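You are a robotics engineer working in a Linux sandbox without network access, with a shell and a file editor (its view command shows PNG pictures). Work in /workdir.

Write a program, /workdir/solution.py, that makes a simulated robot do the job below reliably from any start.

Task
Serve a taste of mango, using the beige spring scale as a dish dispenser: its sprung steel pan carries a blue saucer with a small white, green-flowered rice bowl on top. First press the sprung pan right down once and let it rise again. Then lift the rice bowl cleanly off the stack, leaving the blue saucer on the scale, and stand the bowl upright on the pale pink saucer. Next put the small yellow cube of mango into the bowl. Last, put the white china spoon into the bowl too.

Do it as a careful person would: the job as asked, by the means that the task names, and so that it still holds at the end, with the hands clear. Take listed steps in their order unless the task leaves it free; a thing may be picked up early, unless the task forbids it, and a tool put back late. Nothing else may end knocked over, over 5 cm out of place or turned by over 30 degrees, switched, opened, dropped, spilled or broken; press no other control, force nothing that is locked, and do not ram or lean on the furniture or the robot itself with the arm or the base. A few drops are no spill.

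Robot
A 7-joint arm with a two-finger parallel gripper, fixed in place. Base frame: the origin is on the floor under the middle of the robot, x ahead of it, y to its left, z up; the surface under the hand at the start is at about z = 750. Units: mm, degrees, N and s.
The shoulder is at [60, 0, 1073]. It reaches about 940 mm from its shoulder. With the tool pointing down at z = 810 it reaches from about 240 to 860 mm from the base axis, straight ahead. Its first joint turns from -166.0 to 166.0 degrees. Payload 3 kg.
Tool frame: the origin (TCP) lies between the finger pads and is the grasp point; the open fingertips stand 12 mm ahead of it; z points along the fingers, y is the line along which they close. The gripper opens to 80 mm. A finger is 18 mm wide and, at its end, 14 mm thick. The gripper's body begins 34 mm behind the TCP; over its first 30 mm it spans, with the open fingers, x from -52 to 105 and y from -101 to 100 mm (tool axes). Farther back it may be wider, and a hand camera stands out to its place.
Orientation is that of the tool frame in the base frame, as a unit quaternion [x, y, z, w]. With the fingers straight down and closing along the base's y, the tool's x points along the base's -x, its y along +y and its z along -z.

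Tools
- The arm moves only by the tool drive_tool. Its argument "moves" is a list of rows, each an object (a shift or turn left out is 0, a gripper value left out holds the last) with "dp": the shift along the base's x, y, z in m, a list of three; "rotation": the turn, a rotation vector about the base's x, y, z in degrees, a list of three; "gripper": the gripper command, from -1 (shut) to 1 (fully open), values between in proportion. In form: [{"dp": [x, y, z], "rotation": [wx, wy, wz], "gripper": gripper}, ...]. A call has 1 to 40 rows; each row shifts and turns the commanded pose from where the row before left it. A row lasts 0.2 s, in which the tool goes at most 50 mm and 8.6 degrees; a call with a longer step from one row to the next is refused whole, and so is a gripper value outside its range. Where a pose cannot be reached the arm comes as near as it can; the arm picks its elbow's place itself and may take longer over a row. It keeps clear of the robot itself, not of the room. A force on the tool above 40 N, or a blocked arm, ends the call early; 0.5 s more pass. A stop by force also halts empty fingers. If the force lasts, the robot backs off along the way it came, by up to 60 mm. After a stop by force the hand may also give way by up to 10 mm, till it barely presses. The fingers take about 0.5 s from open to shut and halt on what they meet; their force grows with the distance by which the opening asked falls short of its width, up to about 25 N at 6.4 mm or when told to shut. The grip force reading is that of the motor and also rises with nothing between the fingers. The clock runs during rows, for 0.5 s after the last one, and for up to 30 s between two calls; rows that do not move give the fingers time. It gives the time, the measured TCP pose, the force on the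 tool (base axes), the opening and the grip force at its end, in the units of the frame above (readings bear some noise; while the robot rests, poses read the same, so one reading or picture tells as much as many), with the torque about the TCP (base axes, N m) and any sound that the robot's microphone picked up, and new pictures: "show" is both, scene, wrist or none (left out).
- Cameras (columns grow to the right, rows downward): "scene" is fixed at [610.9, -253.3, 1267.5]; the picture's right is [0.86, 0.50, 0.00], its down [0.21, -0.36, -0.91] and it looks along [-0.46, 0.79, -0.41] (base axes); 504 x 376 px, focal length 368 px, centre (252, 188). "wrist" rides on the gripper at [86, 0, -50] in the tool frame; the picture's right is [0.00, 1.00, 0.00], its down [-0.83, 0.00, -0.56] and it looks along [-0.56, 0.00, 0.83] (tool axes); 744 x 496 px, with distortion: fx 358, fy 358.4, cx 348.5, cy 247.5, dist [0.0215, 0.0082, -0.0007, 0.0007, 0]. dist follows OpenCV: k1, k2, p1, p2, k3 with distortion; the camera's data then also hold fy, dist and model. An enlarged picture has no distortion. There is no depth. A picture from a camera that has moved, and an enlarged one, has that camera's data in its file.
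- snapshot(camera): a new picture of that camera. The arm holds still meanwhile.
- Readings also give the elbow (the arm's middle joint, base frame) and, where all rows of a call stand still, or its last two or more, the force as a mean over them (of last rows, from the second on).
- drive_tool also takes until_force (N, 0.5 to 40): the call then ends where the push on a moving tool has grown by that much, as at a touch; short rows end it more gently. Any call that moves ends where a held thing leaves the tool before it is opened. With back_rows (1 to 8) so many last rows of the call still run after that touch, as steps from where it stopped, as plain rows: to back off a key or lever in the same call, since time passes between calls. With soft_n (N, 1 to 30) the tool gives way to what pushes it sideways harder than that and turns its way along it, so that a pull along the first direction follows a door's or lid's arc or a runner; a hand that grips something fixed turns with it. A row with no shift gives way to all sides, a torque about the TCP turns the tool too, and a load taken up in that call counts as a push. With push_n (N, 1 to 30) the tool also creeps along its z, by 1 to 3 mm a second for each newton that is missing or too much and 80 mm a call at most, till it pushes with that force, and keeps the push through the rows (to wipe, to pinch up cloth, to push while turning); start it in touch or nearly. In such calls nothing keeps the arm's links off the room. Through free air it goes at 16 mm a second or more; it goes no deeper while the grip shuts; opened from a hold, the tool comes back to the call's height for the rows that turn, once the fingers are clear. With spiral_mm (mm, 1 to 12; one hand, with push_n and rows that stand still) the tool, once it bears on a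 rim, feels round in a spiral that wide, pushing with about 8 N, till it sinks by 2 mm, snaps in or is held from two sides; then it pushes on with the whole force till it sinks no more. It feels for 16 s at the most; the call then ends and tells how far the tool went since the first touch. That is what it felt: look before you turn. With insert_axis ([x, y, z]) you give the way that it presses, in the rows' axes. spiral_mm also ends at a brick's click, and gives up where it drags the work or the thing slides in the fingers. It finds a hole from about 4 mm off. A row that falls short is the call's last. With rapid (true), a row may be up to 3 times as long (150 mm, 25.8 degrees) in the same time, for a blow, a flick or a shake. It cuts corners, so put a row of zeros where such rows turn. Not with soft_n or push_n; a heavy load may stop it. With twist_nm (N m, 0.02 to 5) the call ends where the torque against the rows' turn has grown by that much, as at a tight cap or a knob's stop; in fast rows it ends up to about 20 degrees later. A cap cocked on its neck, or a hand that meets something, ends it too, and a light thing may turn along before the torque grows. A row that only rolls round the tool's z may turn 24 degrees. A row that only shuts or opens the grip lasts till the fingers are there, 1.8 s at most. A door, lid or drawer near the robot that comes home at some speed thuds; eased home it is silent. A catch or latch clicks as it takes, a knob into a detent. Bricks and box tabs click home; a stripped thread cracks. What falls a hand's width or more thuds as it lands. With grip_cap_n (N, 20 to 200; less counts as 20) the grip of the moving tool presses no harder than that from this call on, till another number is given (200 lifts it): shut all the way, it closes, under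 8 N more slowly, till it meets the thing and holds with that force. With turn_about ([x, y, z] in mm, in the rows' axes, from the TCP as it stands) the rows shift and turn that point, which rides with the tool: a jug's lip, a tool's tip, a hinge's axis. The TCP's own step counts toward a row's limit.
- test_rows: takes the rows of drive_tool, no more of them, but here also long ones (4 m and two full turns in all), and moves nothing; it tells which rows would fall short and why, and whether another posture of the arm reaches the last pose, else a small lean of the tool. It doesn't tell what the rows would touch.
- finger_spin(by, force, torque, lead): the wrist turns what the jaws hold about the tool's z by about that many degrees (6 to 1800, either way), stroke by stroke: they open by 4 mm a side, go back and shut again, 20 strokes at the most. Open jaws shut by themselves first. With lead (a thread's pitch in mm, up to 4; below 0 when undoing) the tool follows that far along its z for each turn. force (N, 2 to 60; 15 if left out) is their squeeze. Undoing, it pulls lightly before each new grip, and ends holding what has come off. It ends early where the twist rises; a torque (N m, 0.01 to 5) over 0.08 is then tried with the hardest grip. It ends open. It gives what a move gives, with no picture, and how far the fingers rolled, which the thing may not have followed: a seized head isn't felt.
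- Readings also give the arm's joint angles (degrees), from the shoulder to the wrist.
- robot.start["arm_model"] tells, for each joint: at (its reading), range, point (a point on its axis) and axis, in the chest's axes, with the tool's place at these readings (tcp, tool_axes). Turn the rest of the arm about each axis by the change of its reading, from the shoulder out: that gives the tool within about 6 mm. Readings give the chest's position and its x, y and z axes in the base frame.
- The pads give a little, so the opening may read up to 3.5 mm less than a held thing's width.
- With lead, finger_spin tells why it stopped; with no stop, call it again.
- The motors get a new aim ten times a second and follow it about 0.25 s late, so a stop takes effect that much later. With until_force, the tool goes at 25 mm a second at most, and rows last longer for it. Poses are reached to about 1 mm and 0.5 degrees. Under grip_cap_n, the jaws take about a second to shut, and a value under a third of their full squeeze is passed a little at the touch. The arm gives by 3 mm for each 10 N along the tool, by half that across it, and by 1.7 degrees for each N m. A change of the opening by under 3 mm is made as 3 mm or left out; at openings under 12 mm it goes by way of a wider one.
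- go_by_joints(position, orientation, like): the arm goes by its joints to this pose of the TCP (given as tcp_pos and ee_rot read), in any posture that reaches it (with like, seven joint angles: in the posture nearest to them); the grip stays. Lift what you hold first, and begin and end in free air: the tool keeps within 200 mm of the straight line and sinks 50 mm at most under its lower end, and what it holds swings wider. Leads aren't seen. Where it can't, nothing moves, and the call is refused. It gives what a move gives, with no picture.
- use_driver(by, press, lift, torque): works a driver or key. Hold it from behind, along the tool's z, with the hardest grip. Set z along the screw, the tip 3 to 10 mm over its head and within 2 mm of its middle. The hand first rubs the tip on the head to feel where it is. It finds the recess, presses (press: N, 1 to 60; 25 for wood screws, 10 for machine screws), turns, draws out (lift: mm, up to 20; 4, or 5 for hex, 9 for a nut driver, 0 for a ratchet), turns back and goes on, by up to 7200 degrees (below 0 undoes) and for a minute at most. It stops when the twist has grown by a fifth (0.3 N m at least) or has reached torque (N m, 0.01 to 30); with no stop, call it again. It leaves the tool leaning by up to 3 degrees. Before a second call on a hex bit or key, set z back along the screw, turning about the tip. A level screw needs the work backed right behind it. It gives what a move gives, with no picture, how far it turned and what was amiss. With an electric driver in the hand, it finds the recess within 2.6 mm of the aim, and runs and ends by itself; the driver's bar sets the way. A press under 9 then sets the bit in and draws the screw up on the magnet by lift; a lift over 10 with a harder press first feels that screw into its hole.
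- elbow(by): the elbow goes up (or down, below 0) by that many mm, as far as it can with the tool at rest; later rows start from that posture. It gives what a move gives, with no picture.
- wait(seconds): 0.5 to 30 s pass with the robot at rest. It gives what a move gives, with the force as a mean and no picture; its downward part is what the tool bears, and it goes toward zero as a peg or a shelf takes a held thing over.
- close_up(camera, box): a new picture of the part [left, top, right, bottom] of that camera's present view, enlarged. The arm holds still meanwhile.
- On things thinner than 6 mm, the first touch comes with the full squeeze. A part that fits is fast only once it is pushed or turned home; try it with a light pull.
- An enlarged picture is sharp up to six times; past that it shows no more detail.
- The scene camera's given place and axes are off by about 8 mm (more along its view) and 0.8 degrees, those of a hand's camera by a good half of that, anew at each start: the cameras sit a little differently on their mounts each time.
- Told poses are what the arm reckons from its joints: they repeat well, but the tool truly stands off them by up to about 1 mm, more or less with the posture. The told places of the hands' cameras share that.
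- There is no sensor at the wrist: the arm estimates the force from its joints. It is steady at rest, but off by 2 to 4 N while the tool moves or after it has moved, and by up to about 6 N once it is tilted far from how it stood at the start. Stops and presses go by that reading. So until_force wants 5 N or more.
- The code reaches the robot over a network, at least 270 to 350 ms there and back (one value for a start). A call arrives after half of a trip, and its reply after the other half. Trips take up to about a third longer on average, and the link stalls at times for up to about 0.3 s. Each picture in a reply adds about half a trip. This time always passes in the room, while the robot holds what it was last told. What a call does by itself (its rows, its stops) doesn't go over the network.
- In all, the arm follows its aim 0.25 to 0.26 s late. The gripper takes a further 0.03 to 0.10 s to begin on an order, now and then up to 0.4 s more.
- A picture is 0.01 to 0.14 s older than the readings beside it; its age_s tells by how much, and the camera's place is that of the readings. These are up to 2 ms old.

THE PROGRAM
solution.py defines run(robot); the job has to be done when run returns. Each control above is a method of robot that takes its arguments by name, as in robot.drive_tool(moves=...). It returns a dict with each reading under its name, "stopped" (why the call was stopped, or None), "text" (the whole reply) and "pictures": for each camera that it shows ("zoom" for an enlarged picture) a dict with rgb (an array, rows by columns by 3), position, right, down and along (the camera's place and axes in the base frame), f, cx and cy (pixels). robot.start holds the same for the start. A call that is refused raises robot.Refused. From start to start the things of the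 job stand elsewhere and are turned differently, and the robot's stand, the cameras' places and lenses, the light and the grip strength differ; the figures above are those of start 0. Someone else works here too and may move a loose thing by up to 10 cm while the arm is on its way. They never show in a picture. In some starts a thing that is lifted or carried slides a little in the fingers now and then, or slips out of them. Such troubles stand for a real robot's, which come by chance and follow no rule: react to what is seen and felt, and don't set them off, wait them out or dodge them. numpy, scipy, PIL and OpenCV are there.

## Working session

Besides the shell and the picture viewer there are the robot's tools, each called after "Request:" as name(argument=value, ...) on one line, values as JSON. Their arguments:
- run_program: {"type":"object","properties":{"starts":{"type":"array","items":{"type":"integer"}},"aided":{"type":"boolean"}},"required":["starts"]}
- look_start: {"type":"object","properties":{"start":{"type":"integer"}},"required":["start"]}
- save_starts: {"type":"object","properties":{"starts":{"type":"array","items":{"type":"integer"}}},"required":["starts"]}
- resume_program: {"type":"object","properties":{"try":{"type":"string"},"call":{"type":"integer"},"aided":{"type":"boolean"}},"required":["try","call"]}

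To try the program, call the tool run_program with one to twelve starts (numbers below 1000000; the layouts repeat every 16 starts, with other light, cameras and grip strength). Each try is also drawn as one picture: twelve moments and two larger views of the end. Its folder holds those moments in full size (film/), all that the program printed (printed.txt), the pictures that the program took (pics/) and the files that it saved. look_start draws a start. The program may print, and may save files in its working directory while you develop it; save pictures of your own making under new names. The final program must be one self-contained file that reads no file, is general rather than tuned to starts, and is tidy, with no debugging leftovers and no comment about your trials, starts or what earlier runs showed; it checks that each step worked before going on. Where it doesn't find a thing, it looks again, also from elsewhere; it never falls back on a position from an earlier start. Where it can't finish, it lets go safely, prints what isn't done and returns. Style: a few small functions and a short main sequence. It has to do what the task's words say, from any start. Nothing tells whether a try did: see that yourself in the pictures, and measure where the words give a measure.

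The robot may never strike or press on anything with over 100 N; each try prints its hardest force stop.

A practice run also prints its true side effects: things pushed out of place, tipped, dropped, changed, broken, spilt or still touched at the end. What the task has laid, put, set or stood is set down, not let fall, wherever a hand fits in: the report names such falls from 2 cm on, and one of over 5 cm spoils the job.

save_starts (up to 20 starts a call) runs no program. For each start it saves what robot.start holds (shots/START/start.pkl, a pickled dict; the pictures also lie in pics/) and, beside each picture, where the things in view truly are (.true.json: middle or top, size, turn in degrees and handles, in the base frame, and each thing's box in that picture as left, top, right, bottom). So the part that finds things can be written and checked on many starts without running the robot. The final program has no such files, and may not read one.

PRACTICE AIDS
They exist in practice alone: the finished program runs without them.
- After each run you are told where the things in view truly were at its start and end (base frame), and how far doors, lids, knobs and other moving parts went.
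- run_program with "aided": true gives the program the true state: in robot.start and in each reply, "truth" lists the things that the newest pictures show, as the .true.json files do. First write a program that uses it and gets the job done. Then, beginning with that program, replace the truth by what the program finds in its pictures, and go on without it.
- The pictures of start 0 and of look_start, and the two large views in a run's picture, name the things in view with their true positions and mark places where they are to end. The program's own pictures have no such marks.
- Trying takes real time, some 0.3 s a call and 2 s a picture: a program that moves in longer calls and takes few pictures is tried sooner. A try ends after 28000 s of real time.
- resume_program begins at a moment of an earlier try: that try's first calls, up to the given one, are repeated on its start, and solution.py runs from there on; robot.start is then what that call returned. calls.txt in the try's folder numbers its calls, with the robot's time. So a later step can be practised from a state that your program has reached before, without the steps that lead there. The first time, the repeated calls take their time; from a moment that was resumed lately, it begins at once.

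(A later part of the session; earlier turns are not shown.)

Request:
run_program(starts=[3], aided=true)

```text
start 3: the program ran to its end; ended at 30 s after 27 calls; force stops 1, the hardest at 45 N; side effects: scale was pushed out of place; bowl sink9 was dragged, not carried; picture: runs/002_start3/film.png
truly, at the start (base frame, mm): spring scale pan middle [424.0, 636.0, 951.0], slid to 2.2 (shut 0.0, open 22.0); green-flowered rice bowl middle [424.0, 636.0, 979.0], turned -135.0 degrees; melamine saucer middle [436.0, 330.0, 761.0], turned -112.0 degrees; mango piece middle [244.0, 675.0, 762.0], turned 85.0 degrees; china spoon middle [193.0, 528.0, 757.0], turned -174.0 degrees; melamine saucer middle [424.0, 636.0, 958.0], turned -135.0 degrees
truly, at the end (base frame, mm): spring scale pan middle [333.0, 582.0, 951.0], slid to 2.2 (shut 0.0, open 22.0); green-flowered rice bowl middle [335.0, 583.0, 979.0], turned -57.0 degrees; melamine saucer middle [436.0, 330.0, 761.0], turned -112.0 degrees; mango piece middle [244.0, 675.0, 762.0], turned 85.0 degrees; china spoon middle [193.0, 528.0, 757.0], turned -174.0 degrees; melamine saucer middle [335.0, 583.0, 958.0], turned -57.0 degrees; spring scale needle middle [283.0, 540.0, 853.0], turned to 35.2 degrees (shut 0.0, open 360.0); spring scale middle [333.0, 582.0, 833.0], turned -61.0 degrees
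truly, parts that move: spring scale pan slides from 0 (shut) to 22 (open) mm: 2.2 at the start, 2.2 to 22 on the way, 2.2 at the end; spring scale needle turns from 0 (shut) to 360 (open) degrees: 350.8 at the start, 35.2 to 350.8 on the way, 35.2 at the end
 gap 79.9 0.1 q [63.7, 3.9, -22.5, 134.6, 0.6, 51.9, -4.4] t 16.0
2.03 times; it has an f, cx and cy of its own dict_keys(['stopped', 'text', '2.03 times; it has an f, cx and cy of its own', 'truth', 'pictures']) {'position': array([359.6, 254.2, 998.6]), 'right': array([-0.709 ,  0.7052, -0.0047]), 'down': array([0.6421, 0.6482, 0.4094]), 'along': array([ 0.2917,  0.2872, -0.9124]), 'f': 727.9, 'cx': 372.1, 'cy': 247.9, 'age_s': 0.045, 'rgb': (500, 744, 3)}
go [ 415.  308. 1082.] err [-0.5 -0.7  1.4] 0.16 None F [0.6, -0.5, 2.0] gap 79.9 0.0 q [62.1, -8.7, -19.9, 124.2, -3.9, 74.0, -1.0] t 18.8
go [ 244.  519. 1067.] err [-0.3  0.9 -0. ] 0.36 None F [1.0, -0.4, -0.4] gap 79.9 0.2 q [74.5, 0.8, -4.0, 118.1, -0.1, 61.0, -19.7] t 21.1
go [244. 660. 898.] err [-0.6  1.7 10. ] 3.06 None F [-4.4, -8.2, 19.7] gap 79.9 0.1 q [81.6, 39.2, -7.8, 84.4, 0.5, 64.5, -13.9] t 22.9
3.53 times; it has an f, cx and cy of its own dict_keys(['stopped', 'text', '3.53 times; it has an f, cx and cy of its own', 'truth', 'pictures']) {'position': array([238.4, 584.8, 971. ]), 'right': array([-0.9985,  0.0169, -0.0518]), 'down': array([-0.0075,  0.8993,  0.4373]), 'along': array([ 0.054 ,  0.437 , -0.8979]), 'f': 1264.5, 'cx': 338.5, 'cy': 307.9, 'age_s': 0.05, 'rgb': (500, 744, 3)}
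go [193. 560. 900.] err [19.7 45.4 18. ] 10.74 stopped in row 3: the force on the tool passed its limit at 45 N (the readings are from after the stop); the commanded pose is now the measured one F [-2.1, -3.7, 11.7] gap 79.9 0.0 q [86.3, 34.3, -9.6, 90.4, -4.3, 74.7, -11.1] t 25.6
2.02 times; it has an f, cx and cy of its own dict_keys(['stopped', 'text', '2.02 times; it has an f, cx and cy of its own', 'truth', 'pictures']) {'position': array([206.5, 543.5, 997.6]), 'right': array([-0.9964, -0.0231, -0.0817]), 'down': array([-0.0417,  0.9713,  0.2342]), 'along': array([ 0.074 ,  0.2368, -0.9687]), 'f': 723.1, 'cx': 268.1, 'cy': 472.9, 'age_s': 0.042, 'rgb': (500, 744, 3)}
go [204. 427. 901.] err [ 3.  -1.4 -4.4] 2.19 None F [-0.6, -0.3, 1.8] gap 79.9 0.1 q [76.0, -0.3, -3.4, 153.4, 27.5, 16.3, -50.2] t 28.5
2.28 times; it has an f, cx and cy of its own dict_keys(['stopped', 'text', '2.28 times; it has an f, cx and cy of its own', 'truth', 'pictures']) {'position': array([218.2, 330.9, 925. ]), 'right': array([-0.9915, -0.1253,  0.0347]), 'down': array([-0.0576,  0.6624,  0.7469]), 'along': array([-0.1166,  0.7385, -0.6641]), 'f': 816.6, 'cx': 390.2, 'cy': 230.7, 'age_s': 0.038, 'rgb': (500, 744, 3)}
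```

```bash
cd /workdir; ls runs/002_start3 runs/002_start3/*/; grep '^go' runs/002_start3/printed.txt; cat runs/002_start3/calls.txt | head -8; python3 -c "
import pickle,cv2,numpy as np
L=pickle.load(open('runs/002_start3/log.pkl','rb'))
ims=[]
for l in L:
    im=np.zeros((500,744,3),np.uint8); r=l[3]['rgb'][...,::-1]; im[:r.shape[0],:r.shape[1]]=r; print(l[0],r.shape)
    cv2.putText(im,l[0],(5,20),0,.7,(255,255,0),2); ims.append(im)
while len(ims)<18: ims.append(ims[0]*0)
for k in range(3):
    cv2.imwrite(f'v/e{k}.png',np.vstack([np.hstack(ims[k*6+i*2:k*6+i*2+2]) for i in range(3)]))
"
```

```text
runs/002_start3:
calls.txt
film
film.png
log.pkl
pics
printed.txt
solution.py

runs/002_start3/film/:
00_0s.png
01_7s.png
02_7s.png
03_12s.png
04_12s.png
05_17s.png
06_17s.png
07_23s.png
08_23s.png
09_29s.png
10_29s.png
11_30s.png

runs/002_start3/pics/:
000_scene.json
000_scene.png
000_wrist.json
000_wrist.png
001_zoom.json
001_zoom.png
002_zoom.json
002_zoom.png
003_zoom.json
003_zoom.png
005_wrist.json
005_wrist.png
008_wrist.json
008_wrist.png
009_zoom.json
009_zoom.png
011_wrist.json
011_wrist.png
012_zoom.json
012_zoom.png
013_zoom.json
013_zoom.png
017_wrist.json
017_wrist.png
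018_zoom.json
018_zoom.png
024_wrist.json
024_wrist.png
025_zoom.json
025_zoom.png
027_wrist.json
027_wrist.png
028_zoom.json
028_zoom.png
031_wrist.json
031_wrist.png
032_zoom.json
032_zoom.png
go [ 306.  456. 1221.] err [-0.3 -0.3  0.7] 0.43 None F [0.3, -0.2, 2.0] gap 79.9 0.0 q [57.5, 9.9, 1.5, 81.3, 6.3, 112.8, 15.0] t 3.8
go [ 399.  606. 1170.] err [ 0.5  0.5 -0.5] 0.36 None F [1.2, 0.8, 0.1] gap 79.9 0.1 q [59.2, 44.6, 2.6, 35.4, -0.1, 110.0, 11.4] t 6.5
go [ 283.  468. 1085.] err [-0.7 -0.6  0.1] 0.18 None F [-0.5, 1.1, 1.5] gap 79.9 0.1 q [52.6, -17.3, 9.3, 149.4, -32.4, 9.9, 42.4] t 10.3
go [ 337.  231. 1041.] err [0.3 0.5 0.5] 0.53 None F [0.0, 1.8, 0.7] gap 79.9 0.1 q [59.7, -33.1, -19.4, 153.6, -11.8, 58.7, 4.8] t 14.2
go [414. 308. 934.] err [ 0.6 -0.2 -1.3] 0.43 None F [1.1, -0.5, 0.8] gap 79.9 0.1 q [63.7, 3.9, -22.5, 134.6, 0.6, 51.9, -4.4] t 16.0
go [ 415.  308. 1082.] err [-0.5 -0.7  1.4] 0.16 None F [0.6, -0.5, 2.0] gap 79.9 0.0 q [62.1, -8.7, -19.9, 124.2, -3.9, 74.0, -1.0] t 18.8
go [ 244.  519. 1067.] err [-0.3  0.9 -0. ] 0.36 None F [1.0, -0.4, -0.4] gap 79.9 0.2 q [74.5, 0.8, -4.0, 118.1, -0.1, 61.0, -19.7] t 21.1
go [244. 660. 898.] err [-0.6  1.7 10. ] 3.06 None F [-4.4, -8.2, 19.7] gap 79.9 0.1 q [81.6, 39.2, -7.8, 84.4, 0.5, 64.5, -13.9] t 22.9
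go [193. 560. 900.] err [19.7 45.4 18. ] 10.74 stopped in row 3: the force on the tool passed its limit at 45 N (the readings are from after the stop); the commanded pose is now the measured one F [-2.1, -3.7, 11.7] gap 79.9 0.0 q [86.3, 34.3, -9.6, 90.4, -4.3, 74.7, -11.1] t 25.6
go [204. 427. 901.] err [ 3.  -1.4 -4.4] 2.19 None F [-0.6, -0.3, 1.8] gap 79.9 0.1 q [76.0, -0.3, -3.4, 153.4, 27.5, 16.3, -50.2] t 28.5
1 0.2 s close_up
2 0.8 s close_up
3 1.3 s close_up
4 3.8 s drive_tool
5 4.1 s snapshot
6 6.5 s drive_tool
7 6.9 s snapshot
8 7.4 s close_up
sc_stack (376, 504, 3)
sc_spoon (376, 504, 3)
sc_pink (376, 504, 3)
survey (496, 744, 3)
stack (496, 744, 3)
stack_z (500, 744, 3)
stack_side (496, 744, 3)
stack_side_z (500, 744, 3)
bowl_side_z (500, 744, 3)
pink (496, 744, 3)
pink_z (500, 744, 3)
mango (496, 744, 3)
mango_z (500, 744, 3)
spoon (496, 744, 3)
spoon_z (500, 744, 3)
spoon_side (496, 744, 3)
spoon_side_z (500, 744, 3)
```

View /workdir/runs/002_start3/film.png

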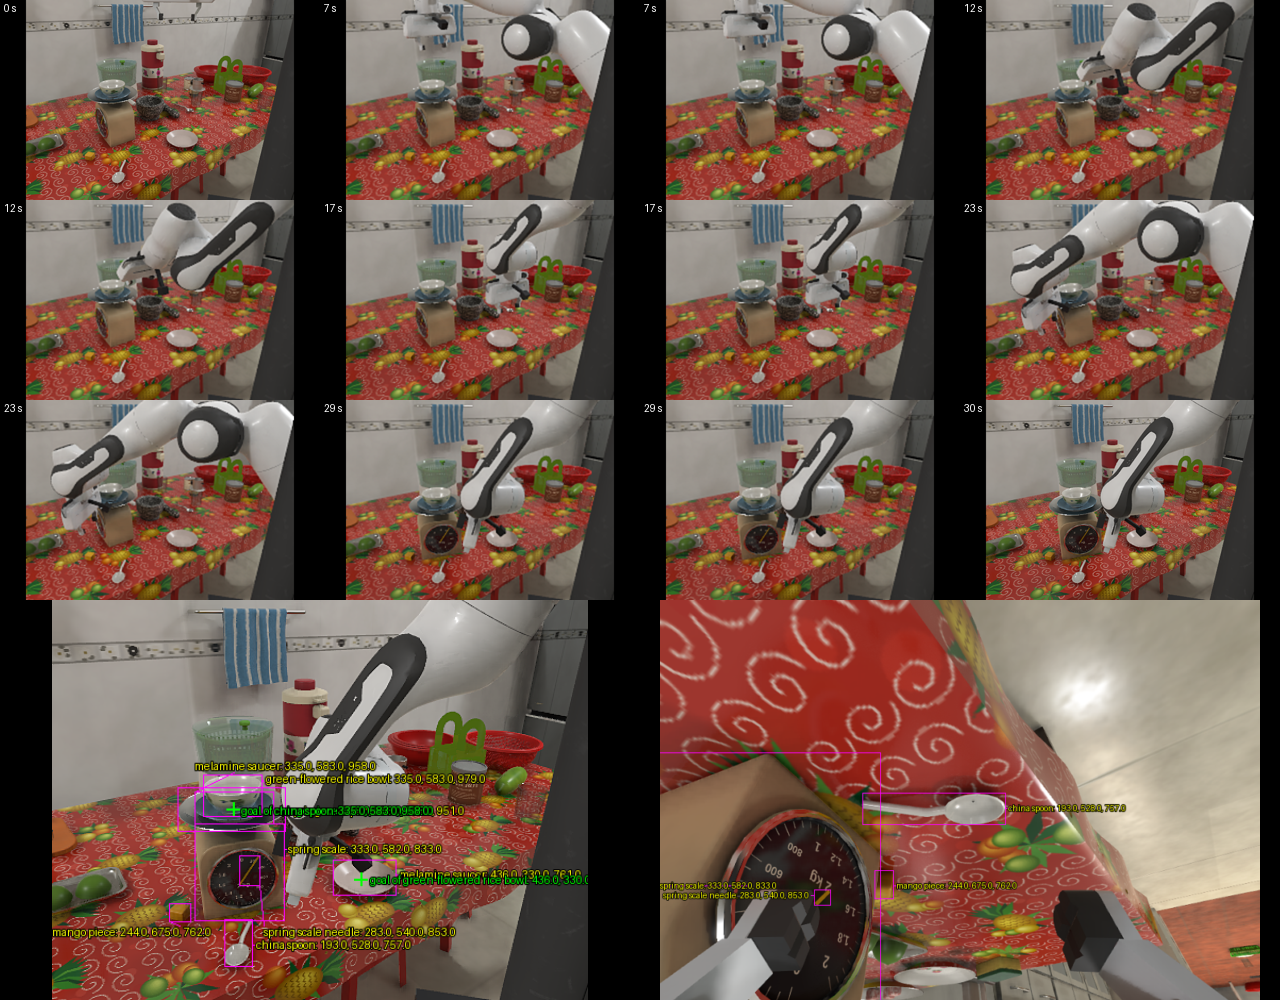

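View /workdir/v/e0.png

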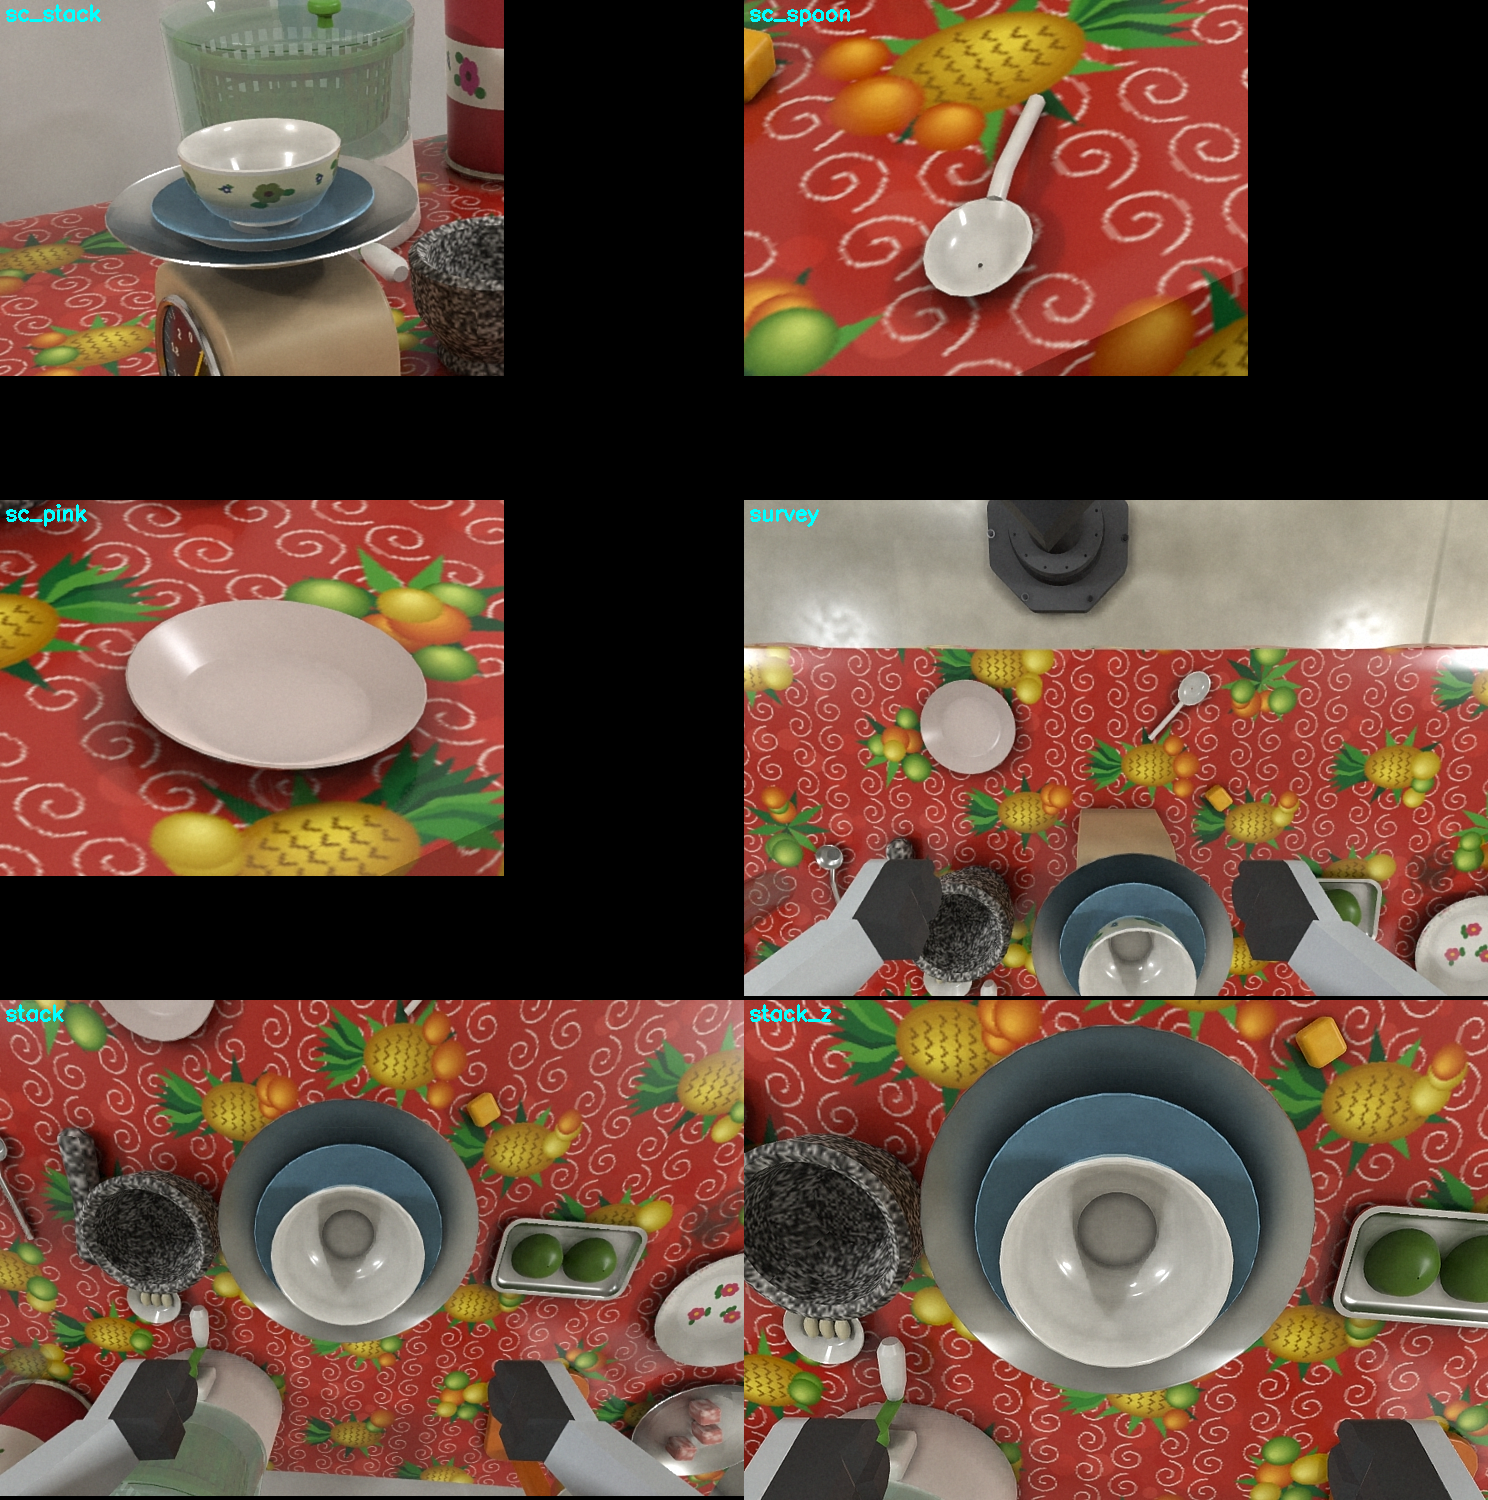

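View /workdir/v/e1.png

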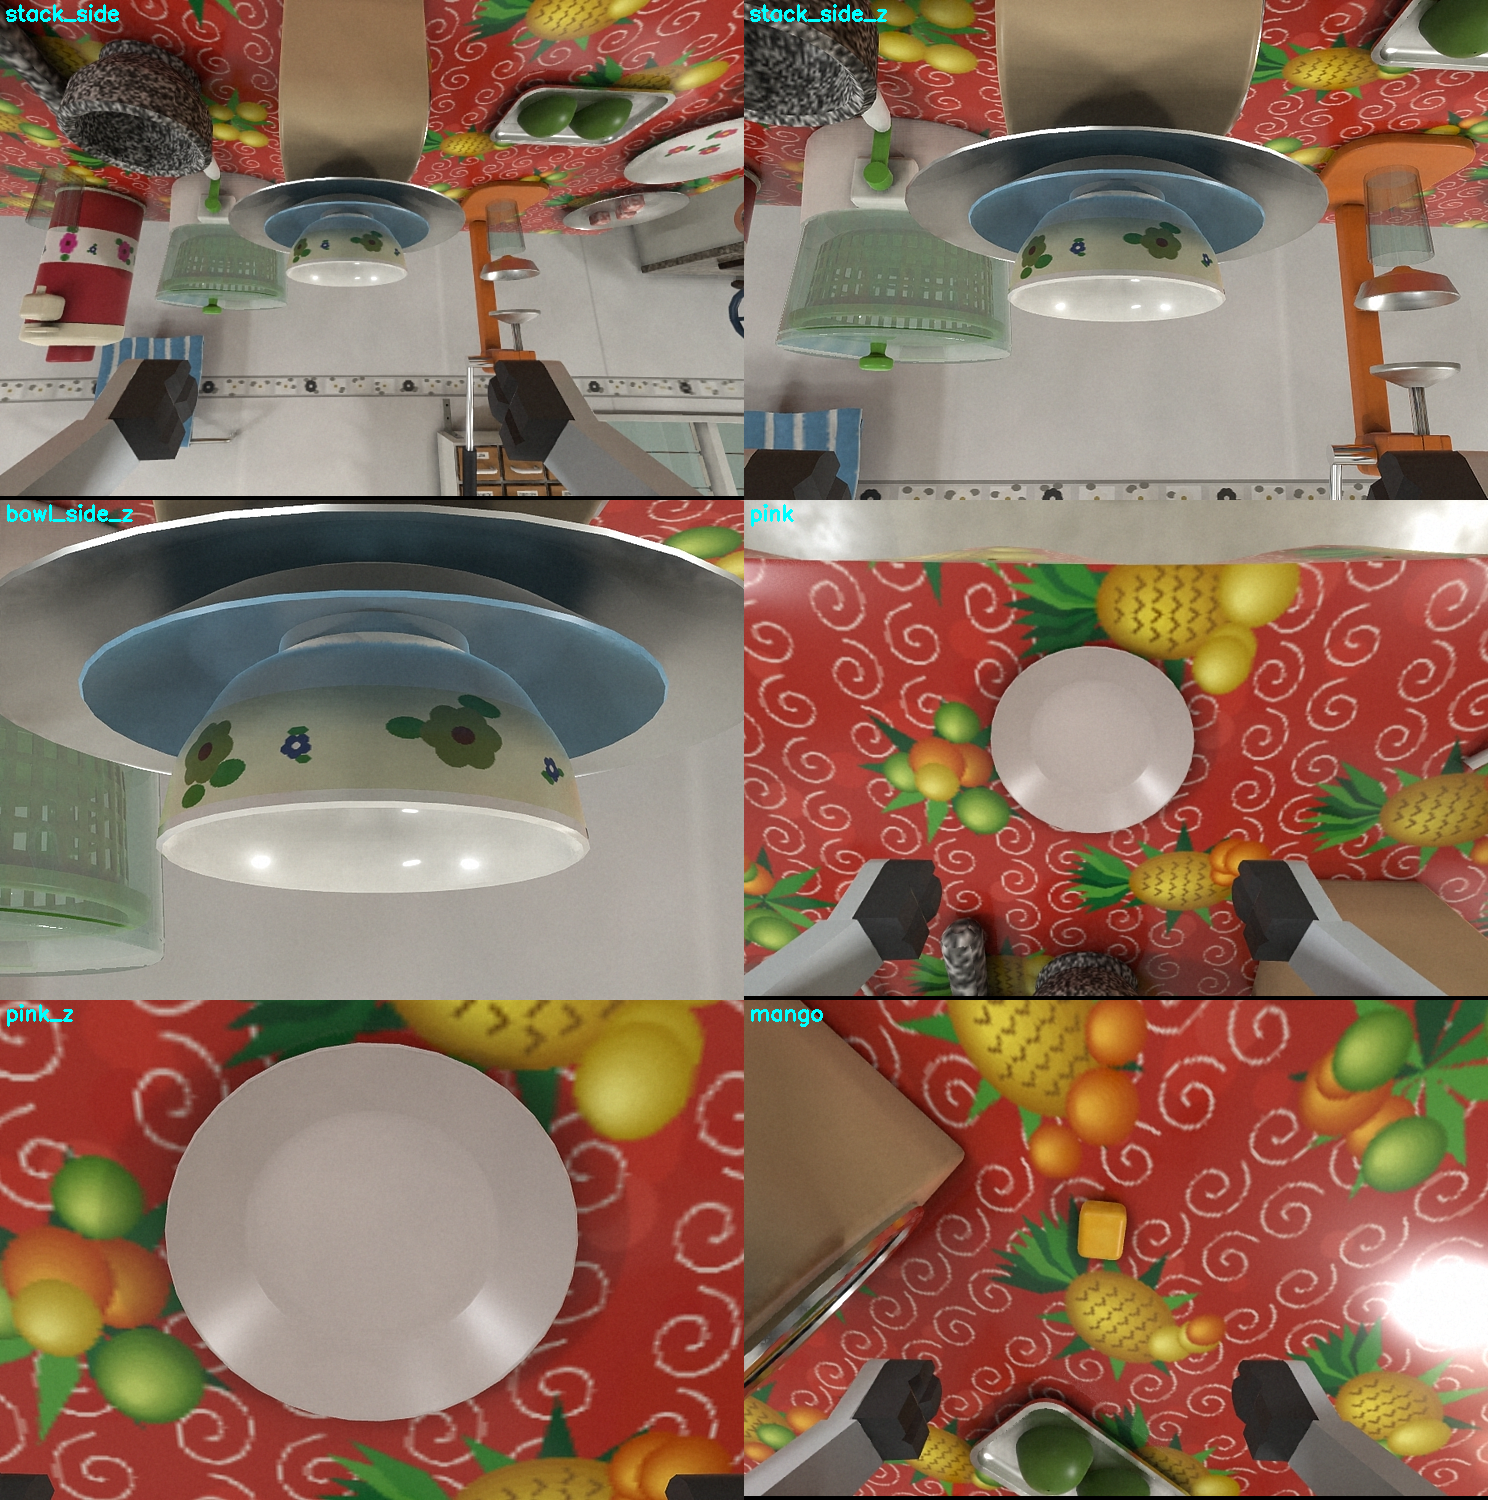

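View /workdir/v/e2.png

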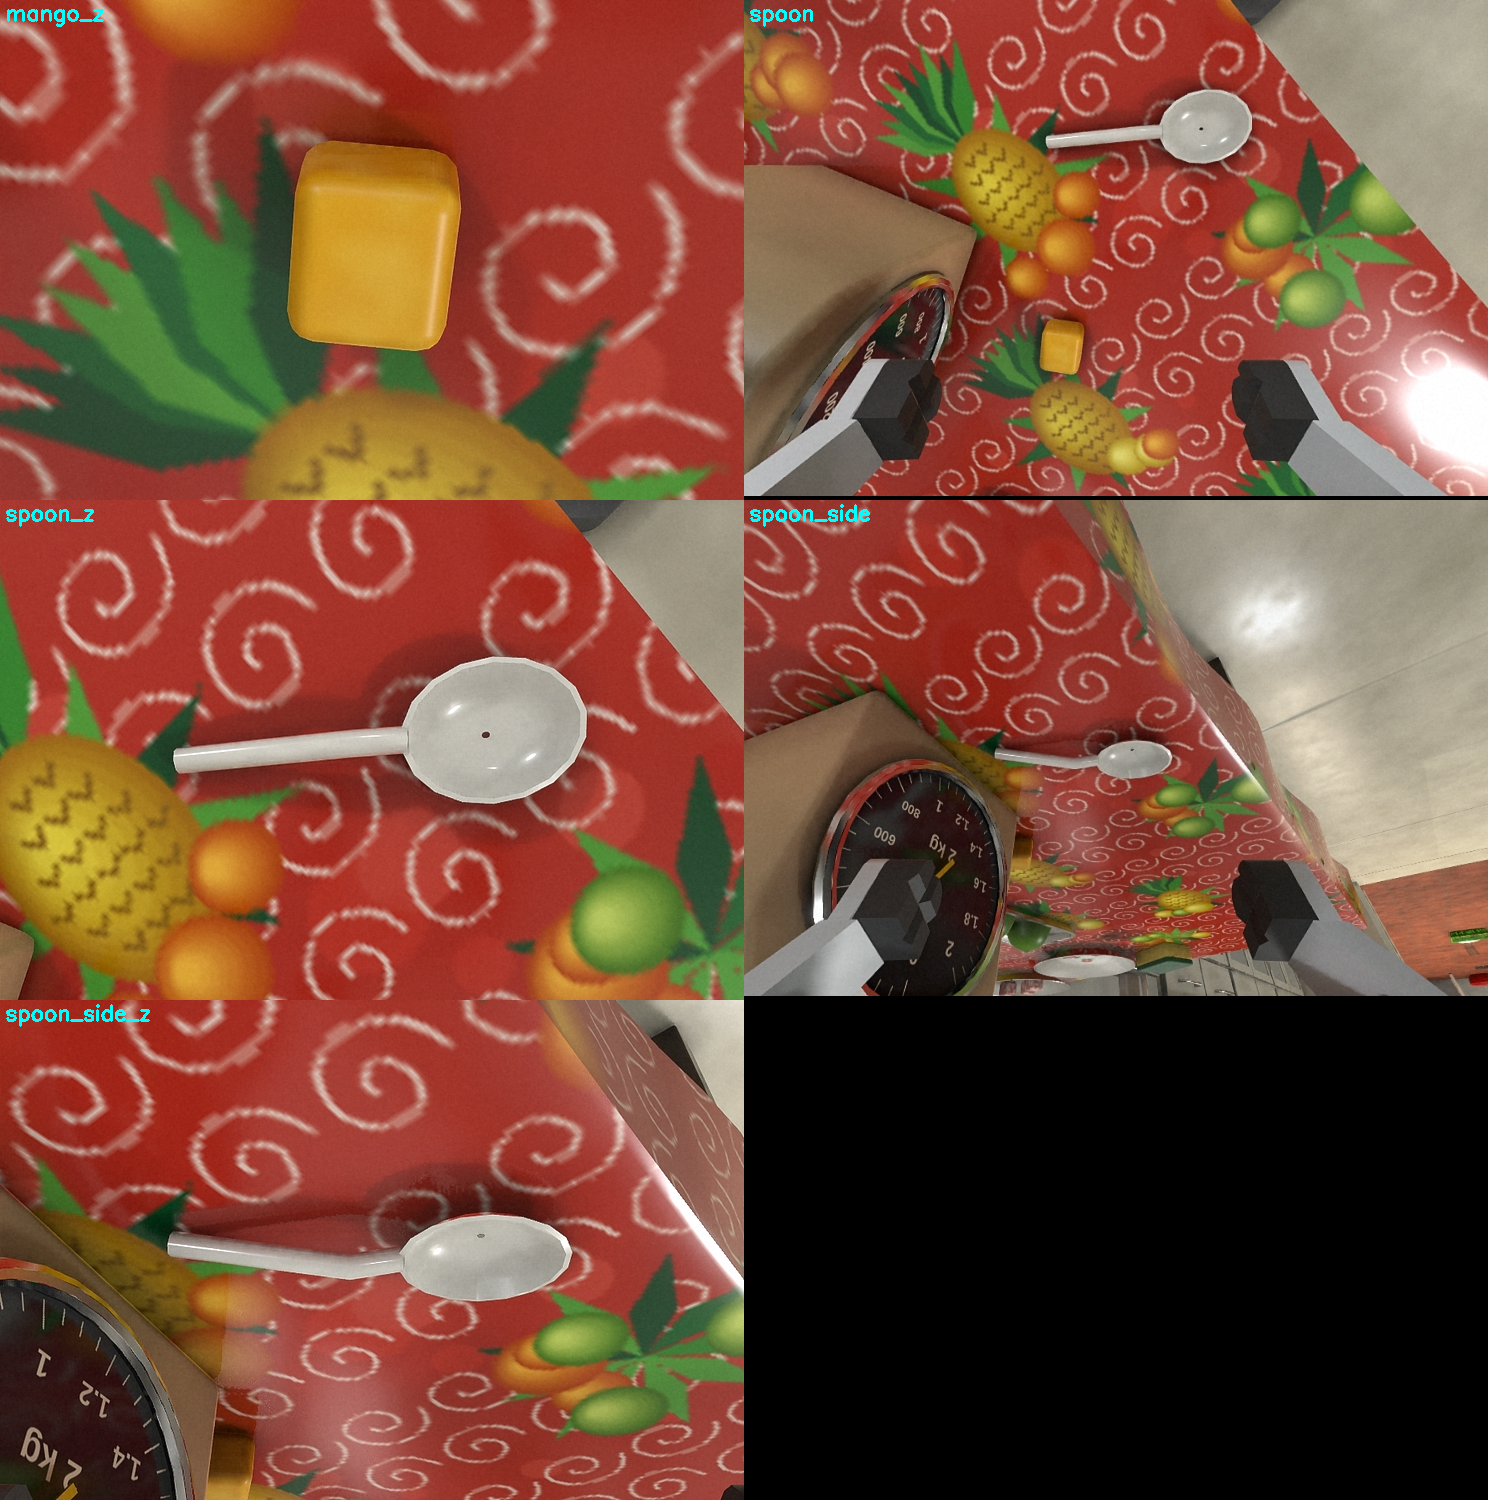

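```bash
cd /workdir; cat > meas.py <<'E'
import pickle,cv2,numpy as np
L={l[0]:l for l in pickle.load(open('runs/002_start3/log.pkl','rb'))}
def proj(p,P):
    v=np.asarray(P,float)-p['position']; z=v@p['along']
    return np.stack([p['cx']+p['f']*(v@p['right'])/z,p['cy']+p['f']*(v@p['down'])/z],-1)
def ray(p,u,v): return p['along']+(u-p['cx'])/p['f']*p['right']+(v-p['cy'])/p['f']*p['down']
from scipy.optimize import least_squares
def fit(obs,x0):
    def res(x):
        out=[]
        for n,pts in obs.items():
            p=L[n][3]
            for u,v in pts:
                r=ray(p,u,v); q=p['position']+r*(x[2]-p['position'][2])/r[2]
                out.append((np.hypot(*(q[:2]-x[:2]))-x[3])*(1 if n=='stack_z' else .4))
        return out
    s=least_squares(res,x0); print(s.x.round(1),np.round(s.fun,1)); return s.x
pan=fit({'stack_z':[(177,218),(571,218),(373,25),(373,390)],'stack_side_z':[(161,192),(584,192),(372,126)]},[424,636,960,105])
sau=fit({'stack_z':[(231,226),(516,226),(373,93)],'stack_side_z':[(225,214),(521,214),(372,169)]},[424,636,960,75])
bw=fit({'stack_z':[(256,264),(490,264),(373,154),(373,367)],'bowl_side_z':[(157,346),(590,346),(372,300),(372,392)]},[424,636,1007,54])
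ims=[]
t=np.linspace(0,2*np.pi,100)
p=L['bowl_side_z'][3]; im=cv2.resize(p['rgb'][...,::-1],None,fx=2,fy=2)
for r,z in [(54,56),(51.5,40),(47,28),(40,17),(30,8),(24,5),(24,0)]:
    c=np.c_[bw[0]+r*np.cos(t),bw[1]+r*np.sin(t),0*t+bw[2]-56+z]
    cv2.polylines(im,[(proj(p,c)*2).astype(np.int32)],True,(0,0,255),1)
cv2.imwrite('v/a.png',im)
p=L['stack_z'][3]
for z in (955,958,961):
  print(z,[ (p['position']+ray(p,u,v)*(z+bw[2]-1007-p['position'][2])/ray(p,u,v)[2]-bw[:3]).round(1) for u,v in [(334,230),(413,230),(373,192),(373,267)]])
a=[cv2.imread(f'runs/002_start3/film/{n}.png') for n in ['03_12s','05_17s','07_23s','09_29s']]
print(a[0].shape)
cv2.imwrite('v/b.png',np.vstack([np.hstack([cv2.resize(x,(900,672),interpolation=cv2.INTER_CUBIC) for x in a[i:i+2]]) for i in (0,2)]))
E
python3 meas.py
```

```text
[422.1 634.2 962.8 105. ] [ 0.4  0.6 -0.6 -0.5  0.3 -0.2  0. ]
[423.1 635.2 966.5  75.8] [ 0.   0.1  0.  -0.  -0.4  0.1]
[ 422.3  634.2 1006.6   54.8] [-0.4 -0.3  0.1  0.2 -0.2 -0.5  1.   0.7]
955 [array([ 17.3, -13.3, -52. ]), array([-16.3,  14.9, -52. ]), array([-13.5, -16.2, -52. ]), array([ 15.5,  18. , -52. ])]
958 [array([ 16.3, -14.1, -49. ]), array([-16.9,  13.8, -49. ]), array([-14.2, -17. , -49. ]), array([ 14.5,  16.9, -49. ])]
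961 [array([ 15.3, -14.9, -46. ]), array([-17.5,  12.8, -46. ]), array([-14.8, -17.7, -46. ]), array([ 13.6,  15.8, -46. ])]
(400, 640, 3)
```

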